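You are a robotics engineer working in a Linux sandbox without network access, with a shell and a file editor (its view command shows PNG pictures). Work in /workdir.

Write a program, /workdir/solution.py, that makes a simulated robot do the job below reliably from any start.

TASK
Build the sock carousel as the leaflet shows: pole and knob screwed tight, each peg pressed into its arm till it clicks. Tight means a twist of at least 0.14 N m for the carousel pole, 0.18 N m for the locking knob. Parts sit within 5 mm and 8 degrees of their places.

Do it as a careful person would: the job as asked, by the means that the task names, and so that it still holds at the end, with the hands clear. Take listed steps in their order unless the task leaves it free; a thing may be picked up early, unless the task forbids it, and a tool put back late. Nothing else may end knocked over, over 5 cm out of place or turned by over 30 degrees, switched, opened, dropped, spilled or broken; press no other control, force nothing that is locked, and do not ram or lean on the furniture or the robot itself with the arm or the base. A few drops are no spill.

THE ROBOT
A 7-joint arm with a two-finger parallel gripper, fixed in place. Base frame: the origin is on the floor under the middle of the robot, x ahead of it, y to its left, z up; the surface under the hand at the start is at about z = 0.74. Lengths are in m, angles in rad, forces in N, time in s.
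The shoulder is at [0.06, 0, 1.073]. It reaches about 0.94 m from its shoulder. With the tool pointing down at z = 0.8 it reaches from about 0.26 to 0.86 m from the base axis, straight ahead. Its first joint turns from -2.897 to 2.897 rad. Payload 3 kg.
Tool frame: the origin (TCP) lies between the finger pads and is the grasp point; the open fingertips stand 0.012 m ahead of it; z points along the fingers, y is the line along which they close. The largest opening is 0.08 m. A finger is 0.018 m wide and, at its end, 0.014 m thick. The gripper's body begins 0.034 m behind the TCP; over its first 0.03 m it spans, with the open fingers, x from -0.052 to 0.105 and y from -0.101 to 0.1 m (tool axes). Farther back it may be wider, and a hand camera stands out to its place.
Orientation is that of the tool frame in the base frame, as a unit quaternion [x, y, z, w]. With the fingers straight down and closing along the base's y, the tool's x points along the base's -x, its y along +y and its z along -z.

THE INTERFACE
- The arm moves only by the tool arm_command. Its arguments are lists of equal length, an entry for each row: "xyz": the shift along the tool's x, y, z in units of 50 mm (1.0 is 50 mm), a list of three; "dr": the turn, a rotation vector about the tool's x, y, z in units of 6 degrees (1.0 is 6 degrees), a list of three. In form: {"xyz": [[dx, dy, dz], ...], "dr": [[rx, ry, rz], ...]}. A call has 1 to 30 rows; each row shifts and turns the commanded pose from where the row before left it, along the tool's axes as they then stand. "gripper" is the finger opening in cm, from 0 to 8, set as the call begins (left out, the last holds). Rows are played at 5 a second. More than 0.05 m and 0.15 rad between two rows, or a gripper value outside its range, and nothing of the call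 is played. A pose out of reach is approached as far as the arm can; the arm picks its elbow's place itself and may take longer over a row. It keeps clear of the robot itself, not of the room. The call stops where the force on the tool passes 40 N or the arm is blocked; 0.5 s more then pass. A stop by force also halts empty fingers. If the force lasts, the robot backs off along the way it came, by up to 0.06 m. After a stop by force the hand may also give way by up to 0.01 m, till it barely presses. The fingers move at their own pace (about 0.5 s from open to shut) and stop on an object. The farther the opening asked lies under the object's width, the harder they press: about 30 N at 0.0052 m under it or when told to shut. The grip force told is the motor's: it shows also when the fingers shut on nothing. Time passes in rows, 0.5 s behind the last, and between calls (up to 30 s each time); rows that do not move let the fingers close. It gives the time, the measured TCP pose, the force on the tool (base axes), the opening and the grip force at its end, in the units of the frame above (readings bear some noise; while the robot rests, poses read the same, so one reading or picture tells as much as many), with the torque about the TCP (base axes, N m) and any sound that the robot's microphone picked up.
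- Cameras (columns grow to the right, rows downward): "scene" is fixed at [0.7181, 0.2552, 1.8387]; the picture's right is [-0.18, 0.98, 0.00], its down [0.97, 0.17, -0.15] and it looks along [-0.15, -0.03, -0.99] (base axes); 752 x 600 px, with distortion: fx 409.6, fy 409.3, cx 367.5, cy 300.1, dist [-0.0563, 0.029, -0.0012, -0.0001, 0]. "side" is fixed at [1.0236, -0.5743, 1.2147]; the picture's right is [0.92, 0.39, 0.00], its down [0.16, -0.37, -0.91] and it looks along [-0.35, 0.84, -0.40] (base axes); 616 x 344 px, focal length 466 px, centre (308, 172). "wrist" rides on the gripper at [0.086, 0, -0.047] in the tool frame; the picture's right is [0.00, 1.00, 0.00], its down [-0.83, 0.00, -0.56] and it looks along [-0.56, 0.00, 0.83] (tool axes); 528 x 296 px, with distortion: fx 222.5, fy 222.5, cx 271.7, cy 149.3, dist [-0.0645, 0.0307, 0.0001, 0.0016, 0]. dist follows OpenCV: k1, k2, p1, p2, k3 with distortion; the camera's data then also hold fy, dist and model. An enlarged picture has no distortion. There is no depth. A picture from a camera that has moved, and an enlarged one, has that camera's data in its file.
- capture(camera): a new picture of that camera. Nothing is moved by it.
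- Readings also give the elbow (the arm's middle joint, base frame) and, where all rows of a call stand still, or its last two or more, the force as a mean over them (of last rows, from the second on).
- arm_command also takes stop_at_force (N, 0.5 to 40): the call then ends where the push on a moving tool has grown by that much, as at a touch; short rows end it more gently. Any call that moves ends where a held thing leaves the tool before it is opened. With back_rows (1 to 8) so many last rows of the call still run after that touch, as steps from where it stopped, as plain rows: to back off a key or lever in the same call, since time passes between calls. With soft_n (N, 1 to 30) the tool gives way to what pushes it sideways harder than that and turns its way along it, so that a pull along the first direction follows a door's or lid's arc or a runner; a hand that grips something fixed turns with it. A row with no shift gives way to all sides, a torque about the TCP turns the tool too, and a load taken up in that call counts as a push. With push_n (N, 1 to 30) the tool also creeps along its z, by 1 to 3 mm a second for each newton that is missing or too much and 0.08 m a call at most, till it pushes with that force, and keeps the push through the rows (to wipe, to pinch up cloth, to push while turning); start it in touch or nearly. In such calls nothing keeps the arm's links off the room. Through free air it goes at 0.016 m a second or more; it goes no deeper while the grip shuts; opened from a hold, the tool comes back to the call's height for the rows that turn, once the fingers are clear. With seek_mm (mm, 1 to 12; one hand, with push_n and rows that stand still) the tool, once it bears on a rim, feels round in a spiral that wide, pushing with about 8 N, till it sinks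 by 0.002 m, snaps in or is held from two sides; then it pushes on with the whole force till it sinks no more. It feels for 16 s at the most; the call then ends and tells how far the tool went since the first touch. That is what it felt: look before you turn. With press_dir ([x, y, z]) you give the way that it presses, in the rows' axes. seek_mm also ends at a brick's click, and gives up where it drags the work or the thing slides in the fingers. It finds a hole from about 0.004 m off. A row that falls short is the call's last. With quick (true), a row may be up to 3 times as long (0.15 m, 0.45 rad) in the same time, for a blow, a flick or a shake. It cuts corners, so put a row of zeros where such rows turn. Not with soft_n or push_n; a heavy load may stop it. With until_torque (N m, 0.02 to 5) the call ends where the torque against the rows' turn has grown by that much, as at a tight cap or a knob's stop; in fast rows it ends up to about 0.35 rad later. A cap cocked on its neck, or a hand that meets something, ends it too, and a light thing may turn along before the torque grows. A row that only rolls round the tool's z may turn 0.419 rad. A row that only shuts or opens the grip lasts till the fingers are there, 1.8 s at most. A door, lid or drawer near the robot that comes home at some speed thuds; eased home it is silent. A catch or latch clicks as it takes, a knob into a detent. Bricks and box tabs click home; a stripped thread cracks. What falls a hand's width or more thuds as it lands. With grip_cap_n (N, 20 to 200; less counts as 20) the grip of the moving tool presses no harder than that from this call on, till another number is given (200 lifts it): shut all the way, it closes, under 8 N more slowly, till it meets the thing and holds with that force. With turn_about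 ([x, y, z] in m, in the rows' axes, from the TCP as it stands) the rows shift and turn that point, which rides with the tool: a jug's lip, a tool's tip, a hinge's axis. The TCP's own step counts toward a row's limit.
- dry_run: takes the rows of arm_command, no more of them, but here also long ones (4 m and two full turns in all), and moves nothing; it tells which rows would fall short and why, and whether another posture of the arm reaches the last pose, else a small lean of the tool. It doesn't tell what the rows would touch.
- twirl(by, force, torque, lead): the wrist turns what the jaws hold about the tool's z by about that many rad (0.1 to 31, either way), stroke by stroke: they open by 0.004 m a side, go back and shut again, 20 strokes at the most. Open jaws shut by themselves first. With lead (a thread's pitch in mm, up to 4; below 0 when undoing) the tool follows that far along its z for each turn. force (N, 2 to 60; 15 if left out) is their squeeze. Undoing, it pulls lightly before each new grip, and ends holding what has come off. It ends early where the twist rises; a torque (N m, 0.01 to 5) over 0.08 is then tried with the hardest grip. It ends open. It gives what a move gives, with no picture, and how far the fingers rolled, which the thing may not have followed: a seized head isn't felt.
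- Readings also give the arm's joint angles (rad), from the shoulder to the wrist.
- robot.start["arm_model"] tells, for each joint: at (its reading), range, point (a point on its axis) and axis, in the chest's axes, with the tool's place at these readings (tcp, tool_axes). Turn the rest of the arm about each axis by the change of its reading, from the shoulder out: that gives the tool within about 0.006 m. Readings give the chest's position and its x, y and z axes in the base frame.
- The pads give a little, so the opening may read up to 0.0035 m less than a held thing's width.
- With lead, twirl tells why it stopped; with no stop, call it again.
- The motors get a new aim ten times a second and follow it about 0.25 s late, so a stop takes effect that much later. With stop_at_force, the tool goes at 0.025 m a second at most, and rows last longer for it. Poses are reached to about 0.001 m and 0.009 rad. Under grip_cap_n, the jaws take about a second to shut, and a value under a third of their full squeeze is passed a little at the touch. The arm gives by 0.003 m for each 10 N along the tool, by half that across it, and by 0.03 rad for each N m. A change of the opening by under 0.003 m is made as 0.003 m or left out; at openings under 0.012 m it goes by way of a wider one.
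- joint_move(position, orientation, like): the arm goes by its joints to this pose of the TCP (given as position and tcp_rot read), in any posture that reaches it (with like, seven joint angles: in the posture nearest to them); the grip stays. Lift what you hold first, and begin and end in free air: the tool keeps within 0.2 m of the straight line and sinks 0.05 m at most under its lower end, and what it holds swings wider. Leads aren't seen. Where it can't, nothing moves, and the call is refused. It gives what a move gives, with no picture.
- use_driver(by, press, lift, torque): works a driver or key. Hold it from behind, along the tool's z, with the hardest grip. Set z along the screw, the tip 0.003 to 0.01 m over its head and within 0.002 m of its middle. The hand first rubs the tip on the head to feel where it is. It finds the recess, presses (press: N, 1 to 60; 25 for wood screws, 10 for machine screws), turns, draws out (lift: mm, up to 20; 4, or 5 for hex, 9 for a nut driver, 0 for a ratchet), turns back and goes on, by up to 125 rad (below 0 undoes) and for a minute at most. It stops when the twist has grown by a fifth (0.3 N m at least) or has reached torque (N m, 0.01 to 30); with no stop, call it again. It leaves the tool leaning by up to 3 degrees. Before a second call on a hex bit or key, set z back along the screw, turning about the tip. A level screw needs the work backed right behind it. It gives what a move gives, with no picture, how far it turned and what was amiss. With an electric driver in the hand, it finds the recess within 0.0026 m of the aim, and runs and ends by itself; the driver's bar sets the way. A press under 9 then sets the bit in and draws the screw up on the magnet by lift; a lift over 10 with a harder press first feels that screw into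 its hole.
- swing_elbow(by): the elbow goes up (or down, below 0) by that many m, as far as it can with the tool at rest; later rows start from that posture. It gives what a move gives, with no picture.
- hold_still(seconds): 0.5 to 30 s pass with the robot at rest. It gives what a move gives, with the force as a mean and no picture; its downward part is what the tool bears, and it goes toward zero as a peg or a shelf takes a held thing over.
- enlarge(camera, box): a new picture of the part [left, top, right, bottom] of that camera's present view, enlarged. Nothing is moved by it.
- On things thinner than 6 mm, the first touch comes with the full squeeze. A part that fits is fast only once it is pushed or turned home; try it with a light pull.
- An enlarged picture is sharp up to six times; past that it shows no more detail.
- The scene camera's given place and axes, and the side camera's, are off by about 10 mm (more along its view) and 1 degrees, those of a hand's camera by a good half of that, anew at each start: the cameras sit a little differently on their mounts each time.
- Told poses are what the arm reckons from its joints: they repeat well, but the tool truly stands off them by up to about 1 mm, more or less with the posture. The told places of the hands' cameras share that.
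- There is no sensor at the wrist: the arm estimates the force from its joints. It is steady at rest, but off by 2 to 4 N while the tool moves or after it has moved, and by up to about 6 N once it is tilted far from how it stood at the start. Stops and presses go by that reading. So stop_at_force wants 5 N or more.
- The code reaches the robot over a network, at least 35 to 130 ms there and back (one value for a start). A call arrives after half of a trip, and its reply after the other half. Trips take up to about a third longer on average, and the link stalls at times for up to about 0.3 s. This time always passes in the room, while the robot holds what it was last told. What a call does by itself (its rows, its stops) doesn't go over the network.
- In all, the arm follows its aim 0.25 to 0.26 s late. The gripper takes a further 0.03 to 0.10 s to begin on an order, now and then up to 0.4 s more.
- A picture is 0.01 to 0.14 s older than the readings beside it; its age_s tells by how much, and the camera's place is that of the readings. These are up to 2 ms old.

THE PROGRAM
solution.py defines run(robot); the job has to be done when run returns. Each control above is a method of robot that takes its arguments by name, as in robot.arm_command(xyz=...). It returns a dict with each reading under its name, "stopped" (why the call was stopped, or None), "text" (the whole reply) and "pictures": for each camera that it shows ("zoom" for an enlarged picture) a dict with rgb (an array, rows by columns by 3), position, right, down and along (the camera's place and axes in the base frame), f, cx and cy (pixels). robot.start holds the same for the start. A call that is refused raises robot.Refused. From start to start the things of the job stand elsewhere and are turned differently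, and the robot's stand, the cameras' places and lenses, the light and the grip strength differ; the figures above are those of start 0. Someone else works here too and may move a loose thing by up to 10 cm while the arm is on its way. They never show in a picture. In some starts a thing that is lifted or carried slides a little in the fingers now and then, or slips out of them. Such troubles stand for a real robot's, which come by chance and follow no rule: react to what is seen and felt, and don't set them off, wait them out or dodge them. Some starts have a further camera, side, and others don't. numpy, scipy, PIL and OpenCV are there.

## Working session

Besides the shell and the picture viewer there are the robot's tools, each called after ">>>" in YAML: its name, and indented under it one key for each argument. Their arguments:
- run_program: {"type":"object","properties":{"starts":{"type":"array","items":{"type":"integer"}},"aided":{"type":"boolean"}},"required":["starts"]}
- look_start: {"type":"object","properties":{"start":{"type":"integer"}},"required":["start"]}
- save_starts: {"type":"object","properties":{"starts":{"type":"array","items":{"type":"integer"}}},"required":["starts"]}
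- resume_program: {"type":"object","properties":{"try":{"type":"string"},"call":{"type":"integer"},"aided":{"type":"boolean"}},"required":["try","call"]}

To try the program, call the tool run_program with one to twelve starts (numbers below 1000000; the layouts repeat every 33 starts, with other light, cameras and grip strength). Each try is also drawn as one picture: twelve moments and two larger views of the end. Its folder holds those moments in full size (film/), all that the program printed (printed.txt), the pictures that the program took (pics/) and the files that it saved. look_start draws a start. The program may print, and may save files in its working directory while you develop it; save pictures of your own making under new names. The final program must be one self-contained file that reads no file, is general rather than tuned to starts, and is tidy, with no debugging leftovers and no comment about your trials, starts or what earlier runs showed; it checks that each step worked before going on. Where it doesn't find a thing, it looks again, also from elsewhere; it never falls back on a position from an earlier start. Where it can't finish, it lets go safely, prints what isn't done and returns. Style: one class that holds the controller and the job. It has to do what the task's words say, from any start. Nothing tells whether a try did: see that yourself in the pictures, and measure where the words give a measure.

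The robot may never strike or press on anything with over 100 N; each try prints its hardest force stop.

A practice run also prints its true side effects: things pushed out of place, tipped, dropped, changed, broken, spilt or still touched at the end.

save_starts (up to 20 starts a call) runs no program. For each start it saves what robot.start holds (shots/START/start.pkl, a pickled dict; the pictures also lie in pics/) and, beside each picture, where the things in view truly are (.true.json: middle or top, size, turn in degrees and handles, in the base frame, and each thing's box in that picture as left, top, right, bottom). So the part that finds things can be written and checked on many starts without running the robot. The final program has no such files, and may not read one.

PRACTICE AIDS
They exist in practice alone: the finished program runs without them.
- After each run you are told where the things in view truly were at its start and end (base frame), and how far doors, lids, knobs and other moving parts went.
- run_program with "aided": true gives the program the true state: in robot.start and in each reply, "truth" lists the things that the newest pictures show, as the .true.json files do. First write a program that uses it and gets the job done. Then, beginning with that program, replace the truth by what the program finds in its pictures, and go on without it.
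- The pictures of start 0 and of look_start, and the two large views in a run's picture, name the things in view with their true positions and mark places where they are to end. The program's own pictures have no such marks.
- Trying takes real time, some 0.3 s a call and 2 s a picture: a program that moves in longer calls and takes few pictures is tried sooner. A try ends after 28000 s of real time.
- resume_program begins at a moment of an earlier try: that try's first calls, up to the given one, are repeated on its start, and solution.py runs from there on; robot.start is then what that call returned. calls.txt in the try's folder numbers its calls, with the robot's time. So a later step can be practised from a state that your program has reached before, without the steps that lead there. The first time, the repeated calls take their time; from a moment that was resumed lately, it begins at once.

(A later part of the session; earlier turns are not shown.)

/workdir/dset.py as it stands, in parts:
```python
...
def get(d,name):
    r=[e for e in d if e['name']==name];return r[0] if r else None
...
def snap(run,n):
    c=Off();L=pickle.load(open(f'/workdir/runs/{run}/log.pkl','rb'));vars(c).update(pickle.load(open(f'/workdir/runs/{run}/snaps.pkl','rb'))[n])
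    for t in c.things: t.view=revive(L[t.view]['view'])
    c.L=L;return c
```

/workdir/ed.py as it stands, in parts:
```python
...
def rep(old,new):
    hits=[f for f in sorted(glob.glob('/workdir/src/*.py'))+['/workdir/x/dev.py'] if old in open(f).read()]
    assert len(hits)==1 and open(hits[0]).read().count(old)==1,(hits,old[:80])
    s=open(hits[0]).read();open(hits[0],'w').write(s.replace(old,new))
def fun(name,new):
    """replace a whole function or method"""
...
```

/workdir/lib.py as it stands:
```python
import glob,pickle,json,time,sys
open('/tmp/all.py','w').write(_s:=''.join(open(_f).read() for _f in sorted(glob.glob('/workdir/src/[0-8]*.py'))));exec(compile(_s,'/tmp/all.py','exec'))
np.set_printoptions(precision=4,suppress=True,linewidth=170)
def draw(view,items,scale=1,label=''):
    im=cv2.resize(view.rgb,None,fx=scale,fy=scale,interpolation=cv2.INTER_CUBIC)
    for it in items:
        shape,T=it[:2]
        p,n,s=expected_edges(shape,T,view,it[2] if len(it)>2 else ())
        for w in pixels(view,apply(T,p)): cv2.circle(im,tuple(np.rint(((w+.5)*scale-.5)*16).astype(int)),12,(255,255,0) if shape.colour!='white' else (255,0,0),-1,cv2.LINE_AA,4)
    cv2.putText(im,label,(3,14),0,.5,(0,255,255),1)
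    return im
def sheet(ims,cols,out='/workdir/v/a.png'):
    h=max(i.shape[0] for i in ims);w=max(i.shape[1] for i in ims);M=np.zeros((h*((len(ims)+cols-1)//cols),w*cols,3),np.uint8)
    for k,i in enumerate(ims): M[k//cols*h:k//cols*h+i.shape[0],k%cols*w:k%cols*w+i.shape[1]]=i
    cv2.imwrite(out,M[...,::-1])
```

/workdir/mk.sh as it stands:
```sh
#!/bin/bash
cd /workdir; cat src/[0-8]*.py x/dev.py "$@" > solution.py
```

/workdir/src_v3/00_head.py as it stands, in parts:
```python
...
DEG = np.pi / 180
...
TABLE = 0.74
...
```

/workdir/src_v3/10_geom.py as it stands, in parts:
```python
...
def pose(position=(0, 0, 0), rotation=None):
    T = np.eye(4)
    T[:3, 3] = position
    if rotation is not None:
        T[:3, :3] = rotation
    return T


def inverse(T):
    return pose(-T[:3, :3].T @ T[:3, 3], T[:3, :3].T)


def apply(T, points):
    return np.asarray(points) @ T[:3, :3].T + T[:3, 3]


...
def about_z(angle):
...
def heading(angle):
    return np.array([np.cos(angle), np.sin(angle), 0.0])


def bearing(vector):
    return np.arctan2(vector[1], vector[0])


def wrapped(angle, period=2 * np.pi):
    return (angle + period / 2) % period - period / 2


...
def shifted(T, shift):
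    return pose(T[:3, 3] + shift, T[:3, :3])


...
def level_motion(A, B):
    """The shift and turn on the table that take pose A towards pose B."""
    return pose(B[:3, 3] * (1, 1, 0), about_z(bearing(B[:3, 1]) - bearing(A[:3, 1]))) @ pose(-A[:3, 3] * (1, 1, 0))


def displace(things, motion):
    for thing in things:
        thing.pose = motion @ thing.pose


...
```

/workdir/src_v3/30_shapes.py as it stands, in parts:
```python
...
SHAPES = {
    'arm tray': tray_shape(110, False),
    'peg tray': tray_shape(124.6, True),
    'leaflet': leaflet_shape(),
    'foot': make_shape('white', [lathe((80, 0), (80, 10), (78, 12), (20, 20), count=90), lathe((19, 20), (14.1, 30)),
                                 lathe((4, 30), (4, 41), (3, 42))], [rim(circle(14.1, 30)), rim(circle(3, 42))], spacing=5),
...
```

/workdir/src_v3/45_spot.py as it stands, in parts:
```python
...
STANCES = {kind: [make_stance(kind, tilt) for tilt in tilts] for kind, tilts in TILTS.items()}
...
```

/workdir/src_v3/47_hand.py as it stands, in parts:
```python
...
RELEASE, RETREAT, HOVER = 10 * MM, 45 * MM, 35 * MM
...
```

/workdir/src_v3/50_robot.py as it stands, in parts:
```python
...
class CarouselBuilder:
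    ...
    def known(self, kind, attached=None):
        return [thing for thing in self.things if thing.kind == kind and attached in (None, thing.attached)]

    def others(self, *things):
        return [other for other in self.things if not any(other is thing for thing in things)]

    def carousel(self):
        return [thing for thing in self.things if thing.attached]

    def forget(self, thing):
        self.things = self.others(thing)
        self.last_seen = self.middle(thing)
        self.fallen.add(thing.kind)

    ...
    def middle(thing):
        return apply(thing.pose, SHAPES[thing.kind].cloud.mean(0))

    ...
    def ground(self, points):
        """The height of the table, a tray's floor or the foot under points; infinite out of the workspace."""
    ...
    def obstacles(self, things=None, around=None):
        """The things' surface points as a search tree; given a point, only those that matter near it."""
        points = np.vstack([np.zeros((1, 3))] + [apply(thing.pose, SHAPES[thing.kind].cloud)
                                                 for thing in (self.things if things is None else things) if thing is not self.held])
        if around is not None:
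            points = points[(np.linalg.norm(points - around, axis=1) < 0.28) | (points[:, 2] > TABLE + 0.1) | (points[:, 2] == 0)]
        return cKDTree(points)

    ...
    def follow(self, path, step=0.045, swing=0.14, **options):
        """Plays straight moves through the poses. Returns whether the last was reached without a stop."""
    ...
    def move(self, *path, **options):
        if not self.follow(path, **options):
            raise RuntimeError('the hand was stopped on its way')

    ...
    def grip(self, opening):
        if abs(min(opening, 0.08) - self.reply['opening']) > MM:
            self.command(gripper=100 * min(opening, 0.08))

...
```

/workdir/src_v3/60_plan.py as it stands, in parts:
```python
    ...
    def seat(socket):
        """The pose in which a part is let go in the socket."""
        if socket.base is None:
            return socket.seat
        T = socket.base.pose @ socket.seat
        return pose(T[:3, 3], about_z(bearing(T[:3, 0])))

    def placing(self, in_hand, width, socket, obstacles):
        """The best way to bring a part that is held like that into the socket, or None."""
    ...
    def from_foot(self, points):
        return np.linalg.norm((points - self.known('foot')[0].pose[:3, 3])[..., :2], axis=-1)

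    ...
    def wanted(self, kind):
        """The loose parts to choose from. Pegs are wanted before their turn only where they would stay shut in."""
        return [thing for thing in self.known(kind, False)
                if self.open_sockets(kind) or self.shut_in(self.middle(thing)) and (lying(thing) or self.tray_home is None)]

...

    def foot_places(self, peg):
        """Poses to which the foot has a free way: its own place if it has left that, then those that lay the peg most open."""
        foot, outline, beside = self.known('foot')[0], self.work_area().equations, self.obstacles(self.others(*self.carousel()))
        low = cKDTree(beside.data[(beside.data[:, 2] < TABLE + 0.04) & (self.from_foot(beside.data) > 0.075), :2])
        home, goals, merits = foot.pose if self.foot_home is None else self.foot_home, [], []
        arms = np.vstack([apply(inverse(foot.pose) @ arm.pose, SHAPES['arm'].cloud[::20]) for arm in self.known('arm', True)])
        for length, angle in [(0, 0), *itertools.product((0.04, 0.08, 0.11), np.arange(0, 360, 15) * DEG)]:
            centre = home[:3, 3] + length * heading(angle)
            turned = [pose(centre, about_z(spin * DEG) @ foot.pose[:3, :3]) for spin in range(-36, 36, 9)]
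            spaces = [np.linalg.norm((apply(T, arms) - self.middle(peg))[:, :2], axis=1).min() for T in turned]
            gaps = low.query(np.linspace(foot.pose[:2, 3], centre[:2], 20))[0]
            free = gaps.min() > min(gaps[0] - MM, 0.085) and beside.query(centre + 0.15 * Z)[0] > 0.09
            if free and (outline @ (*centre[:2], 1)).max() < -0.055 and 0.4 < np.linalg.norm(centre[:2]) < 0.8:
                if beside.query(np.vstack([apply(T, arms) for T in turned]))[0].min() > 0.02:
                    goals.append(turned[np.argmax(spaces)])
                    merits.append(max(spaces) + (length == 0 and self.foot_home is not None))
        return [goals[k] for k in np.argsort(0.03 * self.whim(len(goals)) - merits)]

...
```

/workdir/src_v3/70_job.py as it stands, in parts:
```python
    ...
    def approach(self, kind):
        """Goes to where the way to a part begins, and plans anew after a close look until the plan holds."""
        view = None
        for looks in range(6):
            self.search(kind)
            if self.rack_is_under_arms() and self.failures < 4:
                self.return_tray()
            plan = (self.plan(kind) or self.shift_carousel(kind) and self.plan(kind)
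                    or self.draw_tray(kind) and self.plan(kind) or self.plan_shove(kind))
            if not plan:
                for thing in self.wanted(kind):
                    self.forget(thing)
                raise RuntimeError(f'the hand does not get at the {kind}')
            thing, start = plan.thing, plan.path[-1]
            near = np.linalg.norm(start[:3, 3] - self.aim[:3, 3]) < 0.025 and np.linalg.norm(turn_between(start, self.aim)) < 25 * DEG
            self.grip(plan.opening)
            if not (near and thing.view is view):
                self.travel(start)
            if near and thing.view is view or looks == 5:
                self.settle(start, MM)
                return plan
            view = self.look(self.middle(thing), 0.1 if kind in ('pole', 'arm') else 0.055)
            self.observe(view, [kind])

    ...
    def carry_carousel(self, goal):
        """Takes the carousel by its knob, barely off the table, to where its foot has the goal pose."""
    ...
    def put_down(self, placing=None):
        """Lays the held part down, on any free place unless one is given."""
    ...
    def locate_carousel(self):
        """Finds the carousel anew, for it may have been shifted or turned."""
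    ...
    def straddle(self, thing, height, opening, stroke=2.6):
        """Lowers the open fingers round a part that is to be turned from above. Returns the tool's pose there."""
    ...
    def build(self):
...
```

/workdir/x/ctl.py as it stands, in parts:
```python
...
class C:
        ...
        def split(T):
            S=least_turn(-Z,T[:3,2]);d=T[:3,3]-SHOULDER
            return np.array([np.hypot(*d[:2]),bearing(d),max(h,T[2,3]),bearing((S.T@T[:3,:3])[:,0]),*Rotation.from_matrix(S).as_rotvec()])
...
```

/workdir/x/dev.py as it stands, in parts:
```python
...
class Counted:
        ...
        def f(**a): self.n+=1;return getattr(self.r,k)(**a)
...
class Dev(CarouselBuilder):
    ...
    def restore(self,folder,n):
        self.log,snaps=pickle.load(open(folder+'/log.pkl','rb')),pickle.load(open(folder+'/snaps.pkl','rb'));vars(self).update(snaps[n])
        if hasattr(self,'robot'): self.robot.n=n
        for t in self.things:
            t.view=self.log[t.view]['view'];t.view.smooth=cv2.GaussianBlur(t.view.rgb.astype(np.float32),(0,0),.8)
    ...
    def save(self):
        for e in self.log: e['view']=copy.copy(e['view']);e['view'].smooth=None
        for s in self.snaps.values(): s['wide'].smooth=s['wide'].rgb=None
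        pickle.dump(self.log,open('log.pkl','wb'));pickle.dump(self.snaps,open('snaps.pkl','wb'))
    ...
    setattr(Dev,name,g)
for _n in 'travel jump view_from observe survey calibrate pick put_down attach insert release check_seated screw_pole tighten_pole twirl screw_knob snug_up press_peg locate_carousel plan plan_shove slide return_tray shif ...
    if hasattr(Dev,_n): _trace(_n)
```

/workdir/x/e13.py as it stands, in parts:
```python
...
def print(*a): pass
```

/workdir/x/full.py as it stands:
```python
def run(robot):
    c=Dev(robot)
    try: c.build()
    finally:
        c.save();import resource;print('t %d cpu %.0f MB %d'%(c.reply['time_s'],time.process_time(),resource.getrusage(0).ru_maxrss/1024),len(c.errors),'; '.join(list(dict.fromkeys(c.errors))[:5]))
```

View /workdir/v/a.png

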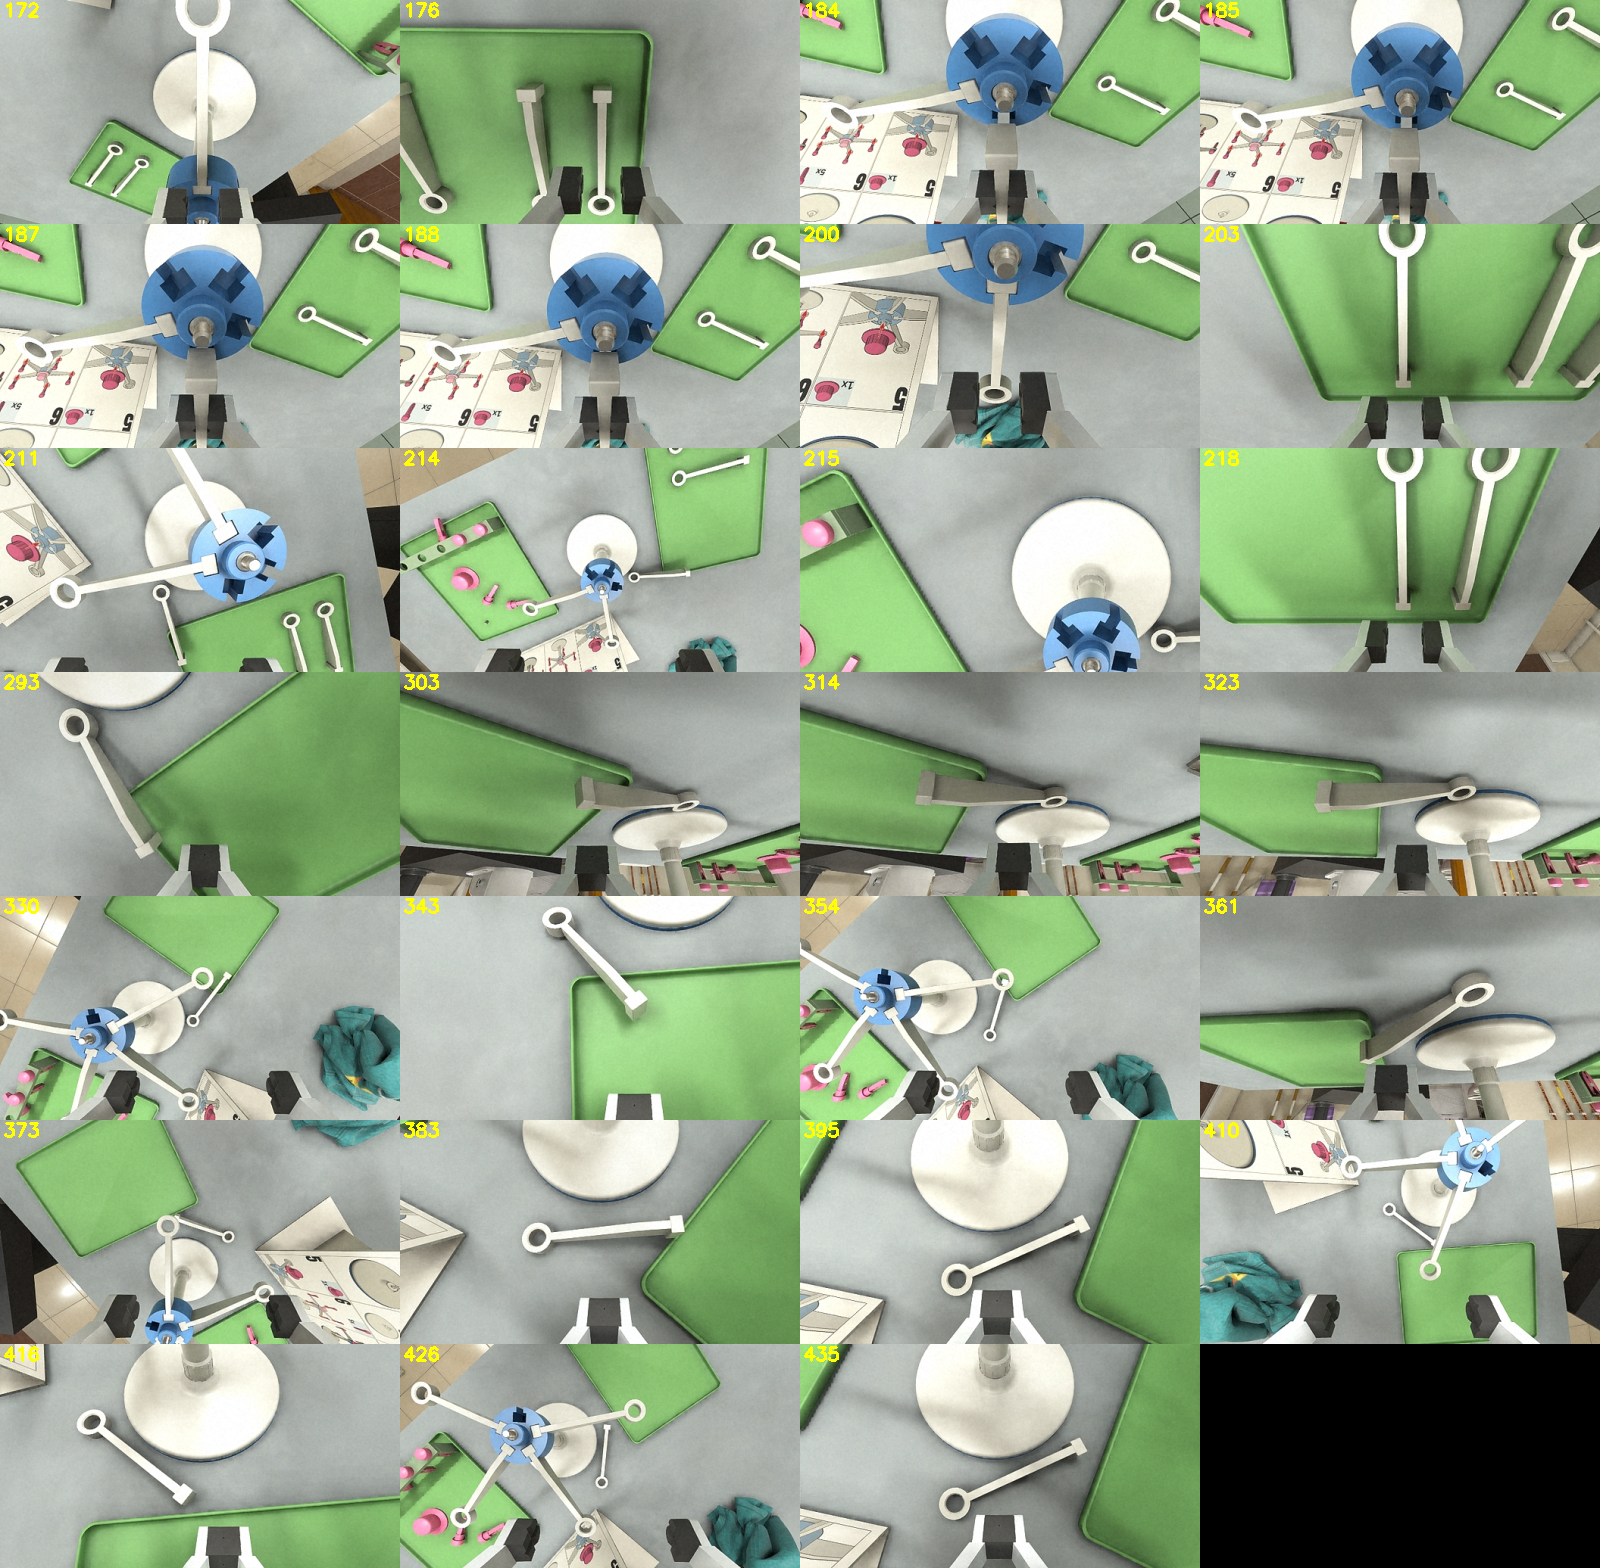

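```bash
cd /workdir && grep -n -A4 "'hub'\|'pole'\|'arm'\|'knob'" src/30_shapes.py | cut -c1-175 | head -40; grep -n -A5 '^STANCES\|^# How things rest' src/45_spot.py | cut -c1-170| head -8; grep -n -A6 'def level_motion\|def displace\|def lying\|def overturned' src/*.py | cut -c1-170; cat mc4.py; cat ed.py; grep '^@' runs/060_start63/debug.txt | sed -n 4,16p
```

```text
103:    'pole': make_shape('white', [lathe((13, 0), (13, 16), (11, 19)), lathe((11, 19), (11, 111)),
104-                                 lathe((11, 111), (16, 117), (16, 121.3)), lathe((6, 121.3), (6, 161.3)),
105-                                 lathe((4, 161.3), (4, 171), (3, 172))]),
106:    'hub': hub_shape(),
107:    'arm': arm_shape(),
108:    'knob': make_shape('pink', [lathe((30.3, 0), (30.3, 2.3), (19, 6)), lathe((19, 6), (19, 25.5), (17.2, 28), (9, 31), (1, 32))]),
109-    'peg': make_shape('pink', [lathe((11, 46.5), (11, 55.8), (10.3, 57), (6, 59.4), (1, 60)), lathe((7.6, 35.5), (7.6, 46.5)),
110-                               np.vstack([block((-5.8, 5.8), (-4, 4), (10.6, 35.5)), block((-3.6, 3.6), (-4, 4), (0,))])],
111-                      [rim(circle(11, 46.5)), rim(circle(7.6, 35.5))]),
112-}
--
114:OUTLINES = {**SHAPES, 'arm': Record(**{**vars(SHAPES['arm']), 'outlined': True}), 'hub': Record(**{**vars(SHAPES['hub']), 'rims': []})}
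115-
116-
117-def lying(thing):
118-    return thing.pose[2, 2] < 0.9
--
123:    return lying(thing) and thing.kind in ('hub', 'arm', 'knob')
124-
157:# How things rest, as roll and pitch in degrees: first the usual way, then the ways in which they may have fallen.
158-TILTS = {'arm tray': [(0, 0)], 'peg tray': [(0, 0)], 'leaflet': [(0, 0)], 'foot': [(0, 0)], 'pole': [(0, 88.4)], 'peg': [(0, 82)],
159-         'hub': [(0, 0), (0, 90), (0, 148), (0, 180)], 'knob': [(0, 0), (0, 116), (0, 180)],
160-         'arm': [(0, 0), (90, -3.3), (-90, -3.3), (180, 6.7)]}
161:STANCES = {kind: [make_stance(kind, tilt) for tilt in tilts] for kind, tilts in TILTS.items()}
162-# What it takes to believe in a thing: its likeness, the share of its edges found, their sum, the share of it in sight.
163-PROOF = {'arm tray': (0.6, 0.6, 1.45, 0.75), 'peg tray': (0.6, 0.6, 1.45, 0.75), 'leaflet': (0.6, 0.7, 1.52, 0.65),
164-         'foot': (0.88, 0.7, 1.65, 0.75), 'pole': (0.75, 0.78, 1.65, 0.6), 'hub': (0.5, 0.4, 1.2, 0.5),
src/10_geom.py:74:def level_motion(A, B):
src/10_geom.py-75-    """The shift and turn on the table that take pose A towards pose B."""
src/10_geom.py-76-    return pose(B[:3, 3] * (1, 1, 0), about_z(bearing(B[:3, 1]) - bearing(A[:3, 1]))) @ pose(-A[:3, 3] * (1, 1, 0))
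src/10_geom.py-77-
src/10_geom.py-78-
src/10_geom.py:79:def displace(things, motion):
src/10_geom.py-80-    for thing in things:
src/10_geom.py-81-        thing.pose = motion @ thing.pose
src/10_geom.py-82-
src/10_geom.py-83-
src/10_geom.py-84-def facing_down(azimuth, pitch=0.0, roll=0.0):
src/10_geom.py-85-    """Tool axes with x towards azimuth; a positive pitch swings the fingers that way."""
--
src/30_shapes.py:117:def lying(thing):
src/30_shapes.py-118-    return thing.pose[2, 2] < 0.9
src/30_shapes.py-119-
src/30_shapes.py-120-
src/30_shapes.py:121:def overturned(thing):
src/30_shapes.py-122-    """Whether a part has to be set upright before it can go on."""
src/30_shapes.py-123-    return lying(thing) and thing.kind in ('hub', 'arm', 'knob')
src/30_shapes.py-124-
from mc3 import *
tot={}
for run in sys.argv[4:]:
    c=built(run);r=np.random.default_rng(int(run.split('start')[1]));base=list(c.things);foot=c.known('foot')[0];f=foot.pose[:3,3]
    print(run,'foot at %.2f'%np.linalg.norm(f[:2]))
    for i in range(int(sys.argv[1])):
        c.things=base;t=Record(kind='peg',pose=randpeg(c,r,float(sys.argv[2]),float(sys.argv[3])),attached=False,misses=[],view=None);c.things=base+[t];o=[i,loc(c,t)];t0=time.time()
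        ok=lambda:cheapest(c,t,0)<99 or cheapest(c,t,1)<99
        res='direct' if ok() else 'fail'
        if res=='fail':
            G=c.foot_places(t);o.append('n%d'%len(G));start=foot.pose
            for g in G[:8:2]:
                displace(c.carousel(),g@inverse(start));k=ok();displace(c.carousel(),start@inverse(g));d=(g-start)[:3,3]
                o.append('%d@%d/%d'%(np.linalg.norm(d)*1e3+.5,wrapped(bearing(d)-bearing(f))/DEG,turn_between(start,g)[2]/DEG))
                if k: res='moved';break
        tot[res]=tot.get(res,0)+1
        if res!='direct': print(' ',res,*o,'%.0fs'%(time.time()-t0),flush=True)
print(tot)
import glob
def rep(old,new):
    hits=[f for f in sorted(glob.glob('/workdir/src/*.py'))+['/workdir/x/dev.py'] if old in open(f).read()]
    assert len(hits)==1 and open(hits[0]).read().count(old)==1,(hits,old[:80])
    s=open(hits[0]).read();open(hits[0],'w').write(s.replace(old,new))
def fun(name,new):
    """replace a whole function or method"""
    import re
    for f in sorted(glob.glob('/workdir/src/*.py')):
        s=open(f).read();m=re.search(r'^( *)def %s\('%name,s,re.M)
        if not m: continue
        lines=s[m.start():].split('\n');n=1;ind=len(m.group(1))
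        while n<len(lines) and (not lines[n].strip() or len(lines[n])-len(lines[n].lstrip())>ind): n+=1
        while not lines[n-1].strip(): n-=1
        open(f,'w').write(s[:m.start()]+'\n'.join(([new.strip('\n')] if new else [])+lines[n+(0 if new else 1):]));return
    raise KeyError(name)
@ 84 advance hub 0
@ 104 advance arm 0
@ 131 advance arm 0
@ 154 advance arm 0
@ 168 advance arm 1
@ 191 advance arm 0
@ 220 advance arm 0
@ 266 advance knob 0
@ 285 advance knob 0
@ 319 advance peg 0
@ 338 advance peg 0
@ 351 advance peg 0
@ 372 advance peg 0
```

```bash
cd /workdir && grep -A14 'def hub_shape' src/30_shapes.py | cut -c1-170; grep -A14 'def built\|def cheapest' mc3.py mc2.py mc.py -h | cut -c1-200 | head -40; head -5 mc3.py | cut -c1-200; grep -h 'plan hub' runs/060_*/debug.txt | head -4;  grep -h 'fit hub' runs/060_start63/debug.txt | tail -4
```

```text
def hub_shape():
    top = []
    slot = [(31.78, -3.76), (25.1, -3.76), (25.1, -7.25), (14.6, -7.25), (14.6, 7.25), (25.1, 7.25), (25.1, 3.76)]
    arc = [(32 * np.cos(a), 32 * np.sin(a)) for a in np.linspace(6.75, 65.25, 13)[:-1] * DEG]
    for k in range(5):
        top += [about_z(k * 72 * DEG) @ (x, y, 27) for x, y in slot + arc]
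    return make_shape('blue', [lathe((32, 0), (32, 27)), lathe((12, 27), (12, 39), (11, 40))],
                      [rim(top), rim(circle(6.22, 40)[::-1]), rim(circle(11.05, 40))], outlined=False)


def arm_shape():
    """The arm's origin lies on the hub's axis, level with the arm's underside."""
    ring = circle(13.6, 10, (RING_RADIUS / MM, 0))
    web = np.vstack([block((24.7, 49.5), (-3.5, 3.5), (0, 22)), block((125,), (-3.5, 3.5), (0, 10))])
    side = [(24.7, 6.9, 22), (24.7, 3.5, 22), (49.5, 3.5, 22), (124, 3.5, 10.2)]
def built(run):
    txt=open(f'runs/{run}/debug.txt').read()
    n=int(re.findall(r'@ (\d+) advance peg \d+\n> attach peg\n> pick',txt)[-1]);c=snap(run,n);c.L=None
    c.things=[t for t in c.things if t.attached or t.kind in FIXTURES]
    for t in c.things: t.view=None
    for arm in c.known('arm',True):
        arm.pose = c.seat(arm.socket) @ pose(rotation=turn(1.5 * DEG * Y));arm.pose[2, 3] = TABLE + 156.8 * MM
    return c
def floor(c,q):
    g=np.minimum(c.ground(q),TABLE+.03)
    for tray in c.known('arm tray')+c.known('peg tray'):
        d=(np.abs(apply(inverse(tray.pose),q)[:,:2])-SHAPES[tray.kind].corners.max(0)[:2]).max(1);g[(d<0)&(d>-.003)]=TABLE+.012
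    return g
def rest(c,p,yaw):
    best=None
--
def cheapest(c,t,rough):
    g=c.grasps(t,c.others(t),rough)
    for k in g.order:
        if g.costs[k]<9 and np.isfinite(c.grasp_strain(g,k)):
            w=c.way_out(g,k)
            if w and g.costs[k]+g.strains[k]+w.cost<9.5: return g.costs[k]+g.strains[k]+w.cost
    return np.inf
def simpush(c,t,path):
    d=(path[0]-path[1])[:3,3];n=int(np.linalg.norm(d)/MM);way=unit(d);f0=c.known('foot')[0].pose[:3,3]
    def push(at,way):
        com=apply(t.pose,.04*Z);r=(at-com)[:2];rp=np.array([-r[1],r[0]]);f=np.linalg.solve(np.eye(2)+np.outer(rp,rp)/.018**2,way[:2]*.0005)
        t.pose=pose(com+np.append(f,0),about_z(rp@f/.018**2))@pose(-com)@t.pose
    for i in range(n+1):
        T=shifted(path[1],d*i/n)
        for _ in range(6):
--
def built(s):
    c,_=setup(s);c.things=[t for t in c.things if t.kind in FIXTURES]
    for kind in ['pole','hub']+['arm']*5+['knob']+['peg']*4:
        k=c.open_sockets(kind)[0];T=c.seat(k)
        if kind=='pole': T[2,3]-=.005
        if kind=='peg': T[2,3]-=.0145
        t=Record(kind=kind,pose=T,attached=True,misses=[],view=None);c.things.append(t);c.sockets=[q for q in c.sockets if q is not k];c.add_to_carousel(t)
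    return c
from dset import *
import re
def built(run):
    txt=open(f'runs/{run}/debug.txt').read()
    n=int(re.findall(r'@ (\d+) advance peg \d+\n> attach peg\n> pick',txt)[-1]);c=snap(run,n);c.L=None
> plan hub
  plan hub [738. 423. 760.] c1.2 slant 15 lean 0 w24 o38   2 in_hand [ 9.  -0.  43.8]
> plan hub
  plan hub [738. 423. 761.] c0.7 slant 15 lean 0 w24 o38   2 in_hand [ 8.9  0.  43.9]
  fit hub [60] match [0.91] n 244 [-0.3 -0.5 -0.2] [-0. -0. -1. -0.] at [565.7 200.9 891.7] tilt 0.1
  fit hub [62] match [0.9] n 256 [ 0.7  0.4 -0.1] [-0. -0.  0.  0.] at [565.7 201.7 891.5] tilt 0.1
  fit hub [66] match [0.91] n 85 [-1.6  0.3 -0.1] [-0.  -0.   0.1  0. ] at [564.7 200.4 891.5] tilt 0.1
  fit hub [67] match [0.85] n 75 [-0.3 -0.3  0. ] [-0.   0.   0.9  0. ] at [564.8 200.  891.5] tilt 0.1
```

```bash
cd /workdir && cat > /tmp/e.py <<'E'
from ed import *
rep("""            plan = (self.plan(kind) or self.shift_carousel(kind) and self.plan(kind)
""","""            plan = (self.plan(kind) or (self.turn_hub(kind) or self.shift_carousel(kind)) and self.plan(kind)
""")
fun('shift_carousel','''
    def would_help(self, things, motion, kind):
        """Whether a part of that kind could be taken if the things were moved so."""
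        displace(things, motion)
        plan = self.plan(kind)
        displace(things, inverse(motion))
        return plan is not None

    def turn_hub(self, kind):
        """Until the knob is on, the hub turns freely: swings its arms away from a part under them. Returns whether it did."""
        under = [thing for thing in self.wanted(kind) if self.from_foot(self.middle(thing)) < 0.22]
        if not under or not self.known('arm', True) or self.known('knob', True):
            return False
        hub, arms = self.known('hub', True)[0], self.known('arm', True)
        for angle in self.hub_turns(under[0])[:6]:
            if self.would_help([hub, *arms], level_motion(hub.pose, hub.pose @ pose(rotation=about_z(angle))), kind):
                start = self.straddle(hub, 0.043, 0.038, -angle)
                self.grip(0)
                before = self.tool
                self.follow([start @ pose(rotation=about_z(-angle))], swing=0.05)
                displace([hub, *arms], level_motion(before, self.tool))
                self.grip(0.038)
                self.move(shifted(self.aim, RETREAT * Z))
                self.locate_carousel()
                return True
        return False

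    def shift_carousel(self, kind):
        """Sets the carousel aside where its arms keep the hand from a peg. Returns whether it did."""
        pegs = [peg for peg in self.wanted(kind) if self.from_foot(self.middle(peg)) < 0.22 or self.foot_home is not None]
        if self.tight_bearing is None or not pegs:
            return False
        start = self.known('foot')[0].pose
        for goal in self.foot_places(pegs[0])[:8:2]:
            if self.would_help(self.carousel(), goal @ inverse(start), kind):
                self.foot_home = start if self.foot_home is None else self.foot_home
                self.carry_carousel(goal)
                return True
        return False
''')
rep('''    def foot_places(self, peg):
''','''    def hub_turns(self, thing):
        """The angles through which the hub's arms have a free way, first those that lay the thing most open."""
        centre, beside = self.known('hub', True)[0].pose[:3, 3], self.obstacles(self.others(*self.carousel()))
        arms = np.vstack([apply(arm.pose, SHAPES['arm'].cloud[::20]) for arm in self.known('arm', True)]) - centre
        outer, merits = np.linalg.norm(arms[:, :2], axis=1) > 0.08, {}
        for sign in (1, -1):
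            for angle in sign * np.arange(18, 181, 18) * DEG:
                points = arms @ about_z(angle).T + centre
                if beside.query(points)[0].min() < 0.025:
                    break
                merits[angle] = np.linalg.norm((points[outer] - self.middle(thing))[:, :2], axis=1).min() - 0.02 * abs(angle)
        return sorted(merits, key=merits.get, reverse=True)

    def foot_places(self, peg):
''')
rep("return_carousel seek'","return_carousel seek turn_hub'")
E
PYTHONPATH=$PYTHONPATH:. python3 /tmp/e.py && ./mk.sh x/full.py && cat dset.py | head -20 | cut -c1-200; cat > mc5.py <<'E'
from dset import *
import re
class Hit(Exception): pass
kind=sys.argv[2];tot={}
for run in sys.argv[3:]:
    txt=open(f'runs/{run}/debug.txt').read()
    n=int(re.findall(r'@ (\d+) advance %s \d+\n> attach %s\n> pick'%(kind,kind),txt)[-1]);c=snap(run,n)
    base=[t for t in c.things if t.attached or t.kind!=kind];r=np.random.default_rng(int(run.split('start')[1]));f=c.known('foot')[0].pose[:3,3]
    tray=c.known('arm tray' if kind=='arm' else 'peg tray')[0].pose[:3,3];print(run,'foot at %.2f'%np.linalg.norm(f[:2]))
    def trav(T): raise Hit
    c.travel=trav;c.grip=lambda o:None
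    ro=c.reach_over
    def ro2(*a,**k): o.append('turn %.0f'%(-k['stroke']/DEG));return ro(*a,**k)
    c.reach_over=ro2
    for i in range(int(sys.argv[1])):
        c.things=base;obs=c.obstacles()
        while 1:
            st=r.choice([0,0,1,2]);p=f+r.uniform(.09,.17)*heading(bearing(tray-f)+r.normal()*.9);T=pose(p,about_z(r.uniform(0,7)))@STANCES[kind][st].rest
            q=apply(T,SHAPES[kind].cloud);T[2,3]+=c.ground(q).max()-TABLE
            if c.from_foot(q).min()>.081 and obs.query(apply(T,SHAPES[kind].cloud)+.008*Z)[0].min()>.002: break
        t=Record(kind=kind,pose=T,attached=False,misses=[],view=None);c.things=base+[t];m=c.middle(t)-f
        o=[i,'st%d r%.0f b%.0f'%(st,np.linalg.norm(m[:2])*1e3,wrapped(bearing(m)-bearing(f))/DEG)];t0=time.time()
        if c.plan(kind): res='direct'
        else:
            try: c.turn_hub(kind);res='fail'
            except Hit: res='turned'
            except RuntimeError as e: res='noreach'
        tot[res]=tot.get(res,0)+1
        if res!='direct': print(' ',res,*o,'%.0fs'%(time.time()-t0),flush=True)
print(kind,tot)
E
nproc; export OMP_NUM_THREADS=1; for r in 63 60 65; do timeout 540 python3 mc5.py 12 arm 060_start$r > /tmp/m$r.txt 2>&1 & done; timeout 540 python3 mc5.py 10 knob 060_start63 > /tmp/mk.txt 2>&1; wait; cat /tmp/m63.txt /tmp/m60.txt /tmp/m65.txt /tmp/mk.txt
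```

```text
from lib import *
def load(s):
    d=pickle.load(open(f'/workdir/data/{s}.pkl','rb'))
    for e in d:
        v=make_view(e['pic']);e['view']=v
        e['cam']=v.told if e['name'].startswith('scene') else v.told@d[-1]['fix']
    return d
def get(d,name):
    r=[e for e in d if e['name']==name];return r[0] if r else None
def truth(d):
    th={}
    for e in d:
        for t in e['truth'] or []: th[(t['name'],tuple(t['centre']))]=t
    return list(th.values())
def alltruth(s):
    import ortho
    th={}
    for t in ortho.things(s)+truth(load(s)): th[(t['name'],tuple(np.round(t['centre'],2)))]=t
    return list(th.values())
MOUNT=pose([.0863,-.0003,-.0466],np.array([[0,1,0],[-.8269,0,-.5623],[-.5623,0,.8269]]).T)
2
060_start63 foot at 0.60
  turned 2 st2 r115 b104 turn -108 84s
  turned 3 st0 r148 b27 turn -162 7s
  turned 4 st2 r135 b-96 turn 72 9s
  turned 7 st2 r162 b43 turn -144 35s
  turned 8 st0 r116 b-7 turn 162 2s
  turned 9 st2 r94 b30 turn -162 20s
  turned 11 st2 r117 b35 turn -144 11s
arm {'direct': 5, 'turned': 7}
060_start60 foot at 0.76
  fail 2 st1 r125 b23 1s
  turned 3 st1 r164 b50 turn -126 9s
  turned 8 st0 r100 b102 turn -72 9s
  turned 9 st0 r113 b67 turn -108 12s
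arm {'direct': 8, 'fail': 1, 'turned': 3}
060_start65 foot at 0.59
  turned 0 st0 r114 b52 turn -126 6s
  turned 3 st0 r137 b41 turn -144 1s
  turned 4 st0 r106 b102 turn -90 6s
  turned 5 st1 r90 b63 turn -108 14s
  turned 6 st1 r110 b-26 turn 144 29s
  turned 7 st1 r132 b39 turn -144 39s
  turned 8 st1 r98 b96 turn -90 63s
  turned 11 st2 r139 b-23 turn 144 33s
arm {'turned': 8, 'direct': 4}
060_start63 foot at 0.60
  turned 1 st1 r108 b-15 turn 36 51s
  turned 2 st0 r123 b55 turn -18 9s
  fail 3 st0 r129 b-102 68s
  turned 7 st2 r169 b-103 turn 36 35s
knob {'direct': 6, 'turned': 3, 'fail': 1}
```

```bash
cd /workdir && cat > /tmp/e.py <<'E'
from ed import *
fun('hub_turns','''
    def hub_turns(self, thing):
        """The angles through which the hub's arms have a free way: first those that lay the thing open, best by whole slots."""
        centre, beside = self.known('hub', True)[0].pose[:3, 3], self.obstacles(self.others(*self.carousel()))
        arms = np.vstack([apply(arm.pose, SHAPES['arm'].cloud[::20]) for arm in self.known('arm', True)]) - centre
        outer, merits = np.linalg.norm(arms[:, :2], axis=1) > 0.08, {}
        for sign in (1, -1):
            for degrees in range(18, 180, 18):
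                points = arms @ about_z(sign * degrees * DEG).T + centre
                if beside.query(points)[0].min() < 0.025:
                    break
                space = np.linalg.norm((points[outer] - self.middle(thing))[:, :2], axis=1).min()
                merits[sign * degrees * DEG] = space + 0.02 * ((degrees % 72 == 0) - degrees * DEG)
        return sorted(merits, key=merits.get, reverse=True)
''')
E
PYTHONPATH=$PYTHONPATH:. python3 /tmp/e.py; cat > /tmp/res.py <<'F'
class Fault(Dev):
    dropped=False
    def insert(self,p):
        if not self.dropped:
            self.dropped=True;t=self.held;foot=self.known('foot')[0].pose[:3,3];obs=self.obstacles()
            b=bearing(p.seat[:3,0])
            for r,db,yaw in itertools.product(np.arange(.1,.2,.01),(0,-15,15,-30),range(0,360,30)):
                T=pose(foot+r*heading(b+db*DEG)+.012*Z,about_z(yaw*DEG))@STANCES['arm'][0].rest
                if self.from_foot(apply(T,SHAPES['arm'].cloud)).min()<.084: continue
                q=self.placing(t.in_hand,t.width,Record(kind='arm',base=None,seat=T,depth=.01,cost=0,spins=1,righting=False),obs)
                if q: break
            self.put_down(q);self.forget(t);raise RuntimeError('left beside the foot')
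        return super().insert(p)
def run(robot):
    robot.start.setdefault('pictures',{})['wrist']=dict(rgb=np.zeros((8,8,3),np.uint8),f=1,cx=1,cy=1,right=X,down=Y,along=Z,position=X)
    c=Fault(robot);c.restore('/workdir/runs/060_start65',CALL);m=c.missing;c.missing=lambda:m()*(len(m())>4)
    try: c.build()
    finally:
        c.save();print('t %d cpu %.0f'%(c.reply['time_s'],time.process_time()),len(c.errors),'; '.join(list(dict.fromkeys(c.errors))[:5]))
F
n=$(grep '^@ .* advance arm' runs/060_start65/debug.txt | sed -n 3p | cut -d' ' -f2); echo $n; sed -i "s/CALL/$n/" /tmp/res.py; ./mk.sh /tmp/res.py
```

```text
144
```

>>> resume_program:
  try: "060_start65"
  call: 144

```text
start 65: the program ran to its end; ended at 760 s after 191 calls; force stops 0; side effects: none; picture: runs/063_start65/film.png
truly, at the start (base frame, m): weighted carousel foot middle [0.332, 0.493, 0.761], turned -168.0 degrees; slotted hub middle [0.562, 0.423, 0.764], turned -32.0 degrees; carousel arm middle [0.046, 0.539, 0.755], turned -27.0 degrees; carousel arm middle [0.071, 0.589, 0.755], turned -27.0 degrees; carousel arm middle [0.096, 0.639, 0.755], turned -27.0 degrees; carousel arm middle [0.122, 0.689, 0.755], turned -27.0 degrees; carousel arm middle [0.147, 0.739, 0.755], turned -27.0 degrees; carousel pole middle [0.672, 0.373, 0.83], turned -32.0 degrees; locking knob middle [0.589, 0.267, 0.76], turned -4.0 degrees; swivel peg middle [0.42, 0.288, 0.777], turned -32.0 degrees; swivel peg middle [0.462, 0.262, 0.777], turned -32.0 degrees; swivel peg middle [0.633, 0.338, 0.752], turned 98.0 degrees; swivel peg middle [0.677, 0.239, 0.749], turned -43.0 degrees; swivel peg middle [0.673, 0.18, 0.749], turned 179.0 degrees; green peg tray middle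 [0.56, 0.324, 0.767], turned -32.0 degrees
truly, at the end (base frame, m): weighted carousel foot middle [0.332, 0.493, 0.761], turned -168.0 degrees; slotted hub middle [0.332, 0.493, 0.91], turned 148.0 degrees; carousel arm middle [0.414, 0.499, 0.904], turned 4.0 degrees; carousel arm middle [0.269, 0.441, 0.905], turned -140.0 degrees; carousel arm middle [0.352, 0.573, 0.904], turned 76.0 degrees; carousel arm middle [0.363, 0.417, 0.905], turned -67.0 degrees; carousel arm middle [0.262, 0.537, 0.904], turned 148.0 degrees; carousel pole middle [0.332, 0.493, 0.856], turned -91.0 degrees; locking knob middle [0.332, 0.493, 0.933], turned 44.0 degrees; swivel peg middle [0.42, 0.288, 0.777], turned -32.0 degrees; swivel peg middle [0.365, 0.626, 0.885], turned 148.0 degrees; swivel peg middle [0.634, 0.338, 0.752], turned 98.0 degrees; swivel peg middle [0.677, 0.239, 0.749], turned -43.0 degrees; swivel peg middle [0.673, 0.18, 0.749], turned 179.0 degrees
The carousel is built.
t 759 cpu 44 1 attach@321: left beside the foot
```

```bash
cd /workdir; cut -c1-150 runs/063_start65/debug.txt | sed 's/ q \[[^]]*\]//' | grep -v 'fit foot' | awk '/> turn_hub/{p=1} p' | head -26; grep 'snug' runs/063_start65/debug.txt
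```

```text
> turn_hub arm
> plan arm
  plan arm [394. 388. 749.] c0.8 slant 15 lean 0 w7 o21   2 in_hand [44.7  0.  29.5]
   .208 423.6 [ 444.9  410.9 1016.3] F [-0.7, -0.3, 1.8] Mz 0.07 o 0.0377
> travel
   .209 425.6 [331.7 493.4 979.5] F [-0.6, -0.2, 0.4] Mz -0.11 o 0.0377
look 114
  fit hub [114] match [0.91] n 190 [-1.4 -0.3 -0.2] [ 0. -0. -0. -0.] at [330.5 493.  891.6] tilt 0.1
   .211 426.6 [330.5 493.4 960.1] F [-0.7, -0.2, 0.2] Mz -0.09 o 0.0377
   .212 428.4 [330.6 492.8 934.4] F [-0.9, 0.1, 0.5] Mz -0.05 o 0.0377
   .213 429.2 [330.6 492.7 934.5] F [-1.0, 0.1, 0.5] Mz -0.05 o 0.0377
   .214 430.1 [330.8 492.8 934.7] F [-0.8, 0.3, 1.4] Mz -0.04 o 0.0231
   .215 434.6 [331.  492.7 934.7] F [1.8, -1.8, 0.3] Mz -0.06 o 0.0231
   .216 435.6 [330.6 492.8 934.6] F [0.1, -0.3, 0.0] Mz -0.01 o 0.0381
   .217 436.7 [330.5 492.7 979.7] F [-1.1, -0.3, 0.4] Mz -0.11 o 0.0381
> locate_carousel
> view_from 0.38
> travel
   .218 438.8 [ 278.2  405.  1103.1] F [-0.6, -0.6, 1.2] Mz -0.06 o 0.0381
look 115
> plan arm
  plan arm [394. 388. 749.] c0.8 slant 15 lean 0 w7 o21   2 in_hand [44.7  0.  29.5]
   .220 441.1 [ 278.2  405.1 1103.1] F [-0.7, -0.4, 1.0] Mz -0.06 o 0.0211
> travel
   .221 443.7 [382.4 361.2 877.3] F [-0.5, 1.4, 0.4] Mz -0.11 o 0.0211
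   .222 446.7 [382.2 361.9 816.7] F [-1.7, 1.6, 1.9] Mz -0.02 o 0.0211
> snug_up knob
  snug -0.0
```

```bash
cd /workdir && cat src/*.py > solution.py && cp solution.py /tmp/final_v4.py && rm -rf src_v4 && cp -r src src_v4 && python3 -c "import solution" && diff /tmp/final_v3.py solution.py | grep -c '^[<>]'; grep -n -i 'open(\|pickle\|truth\|debug\|trial\|Dev\b' solution.py; tail -3 solution.py
```

```text
47

def run(robot):
    CarouselBuilder(robot).build()
```

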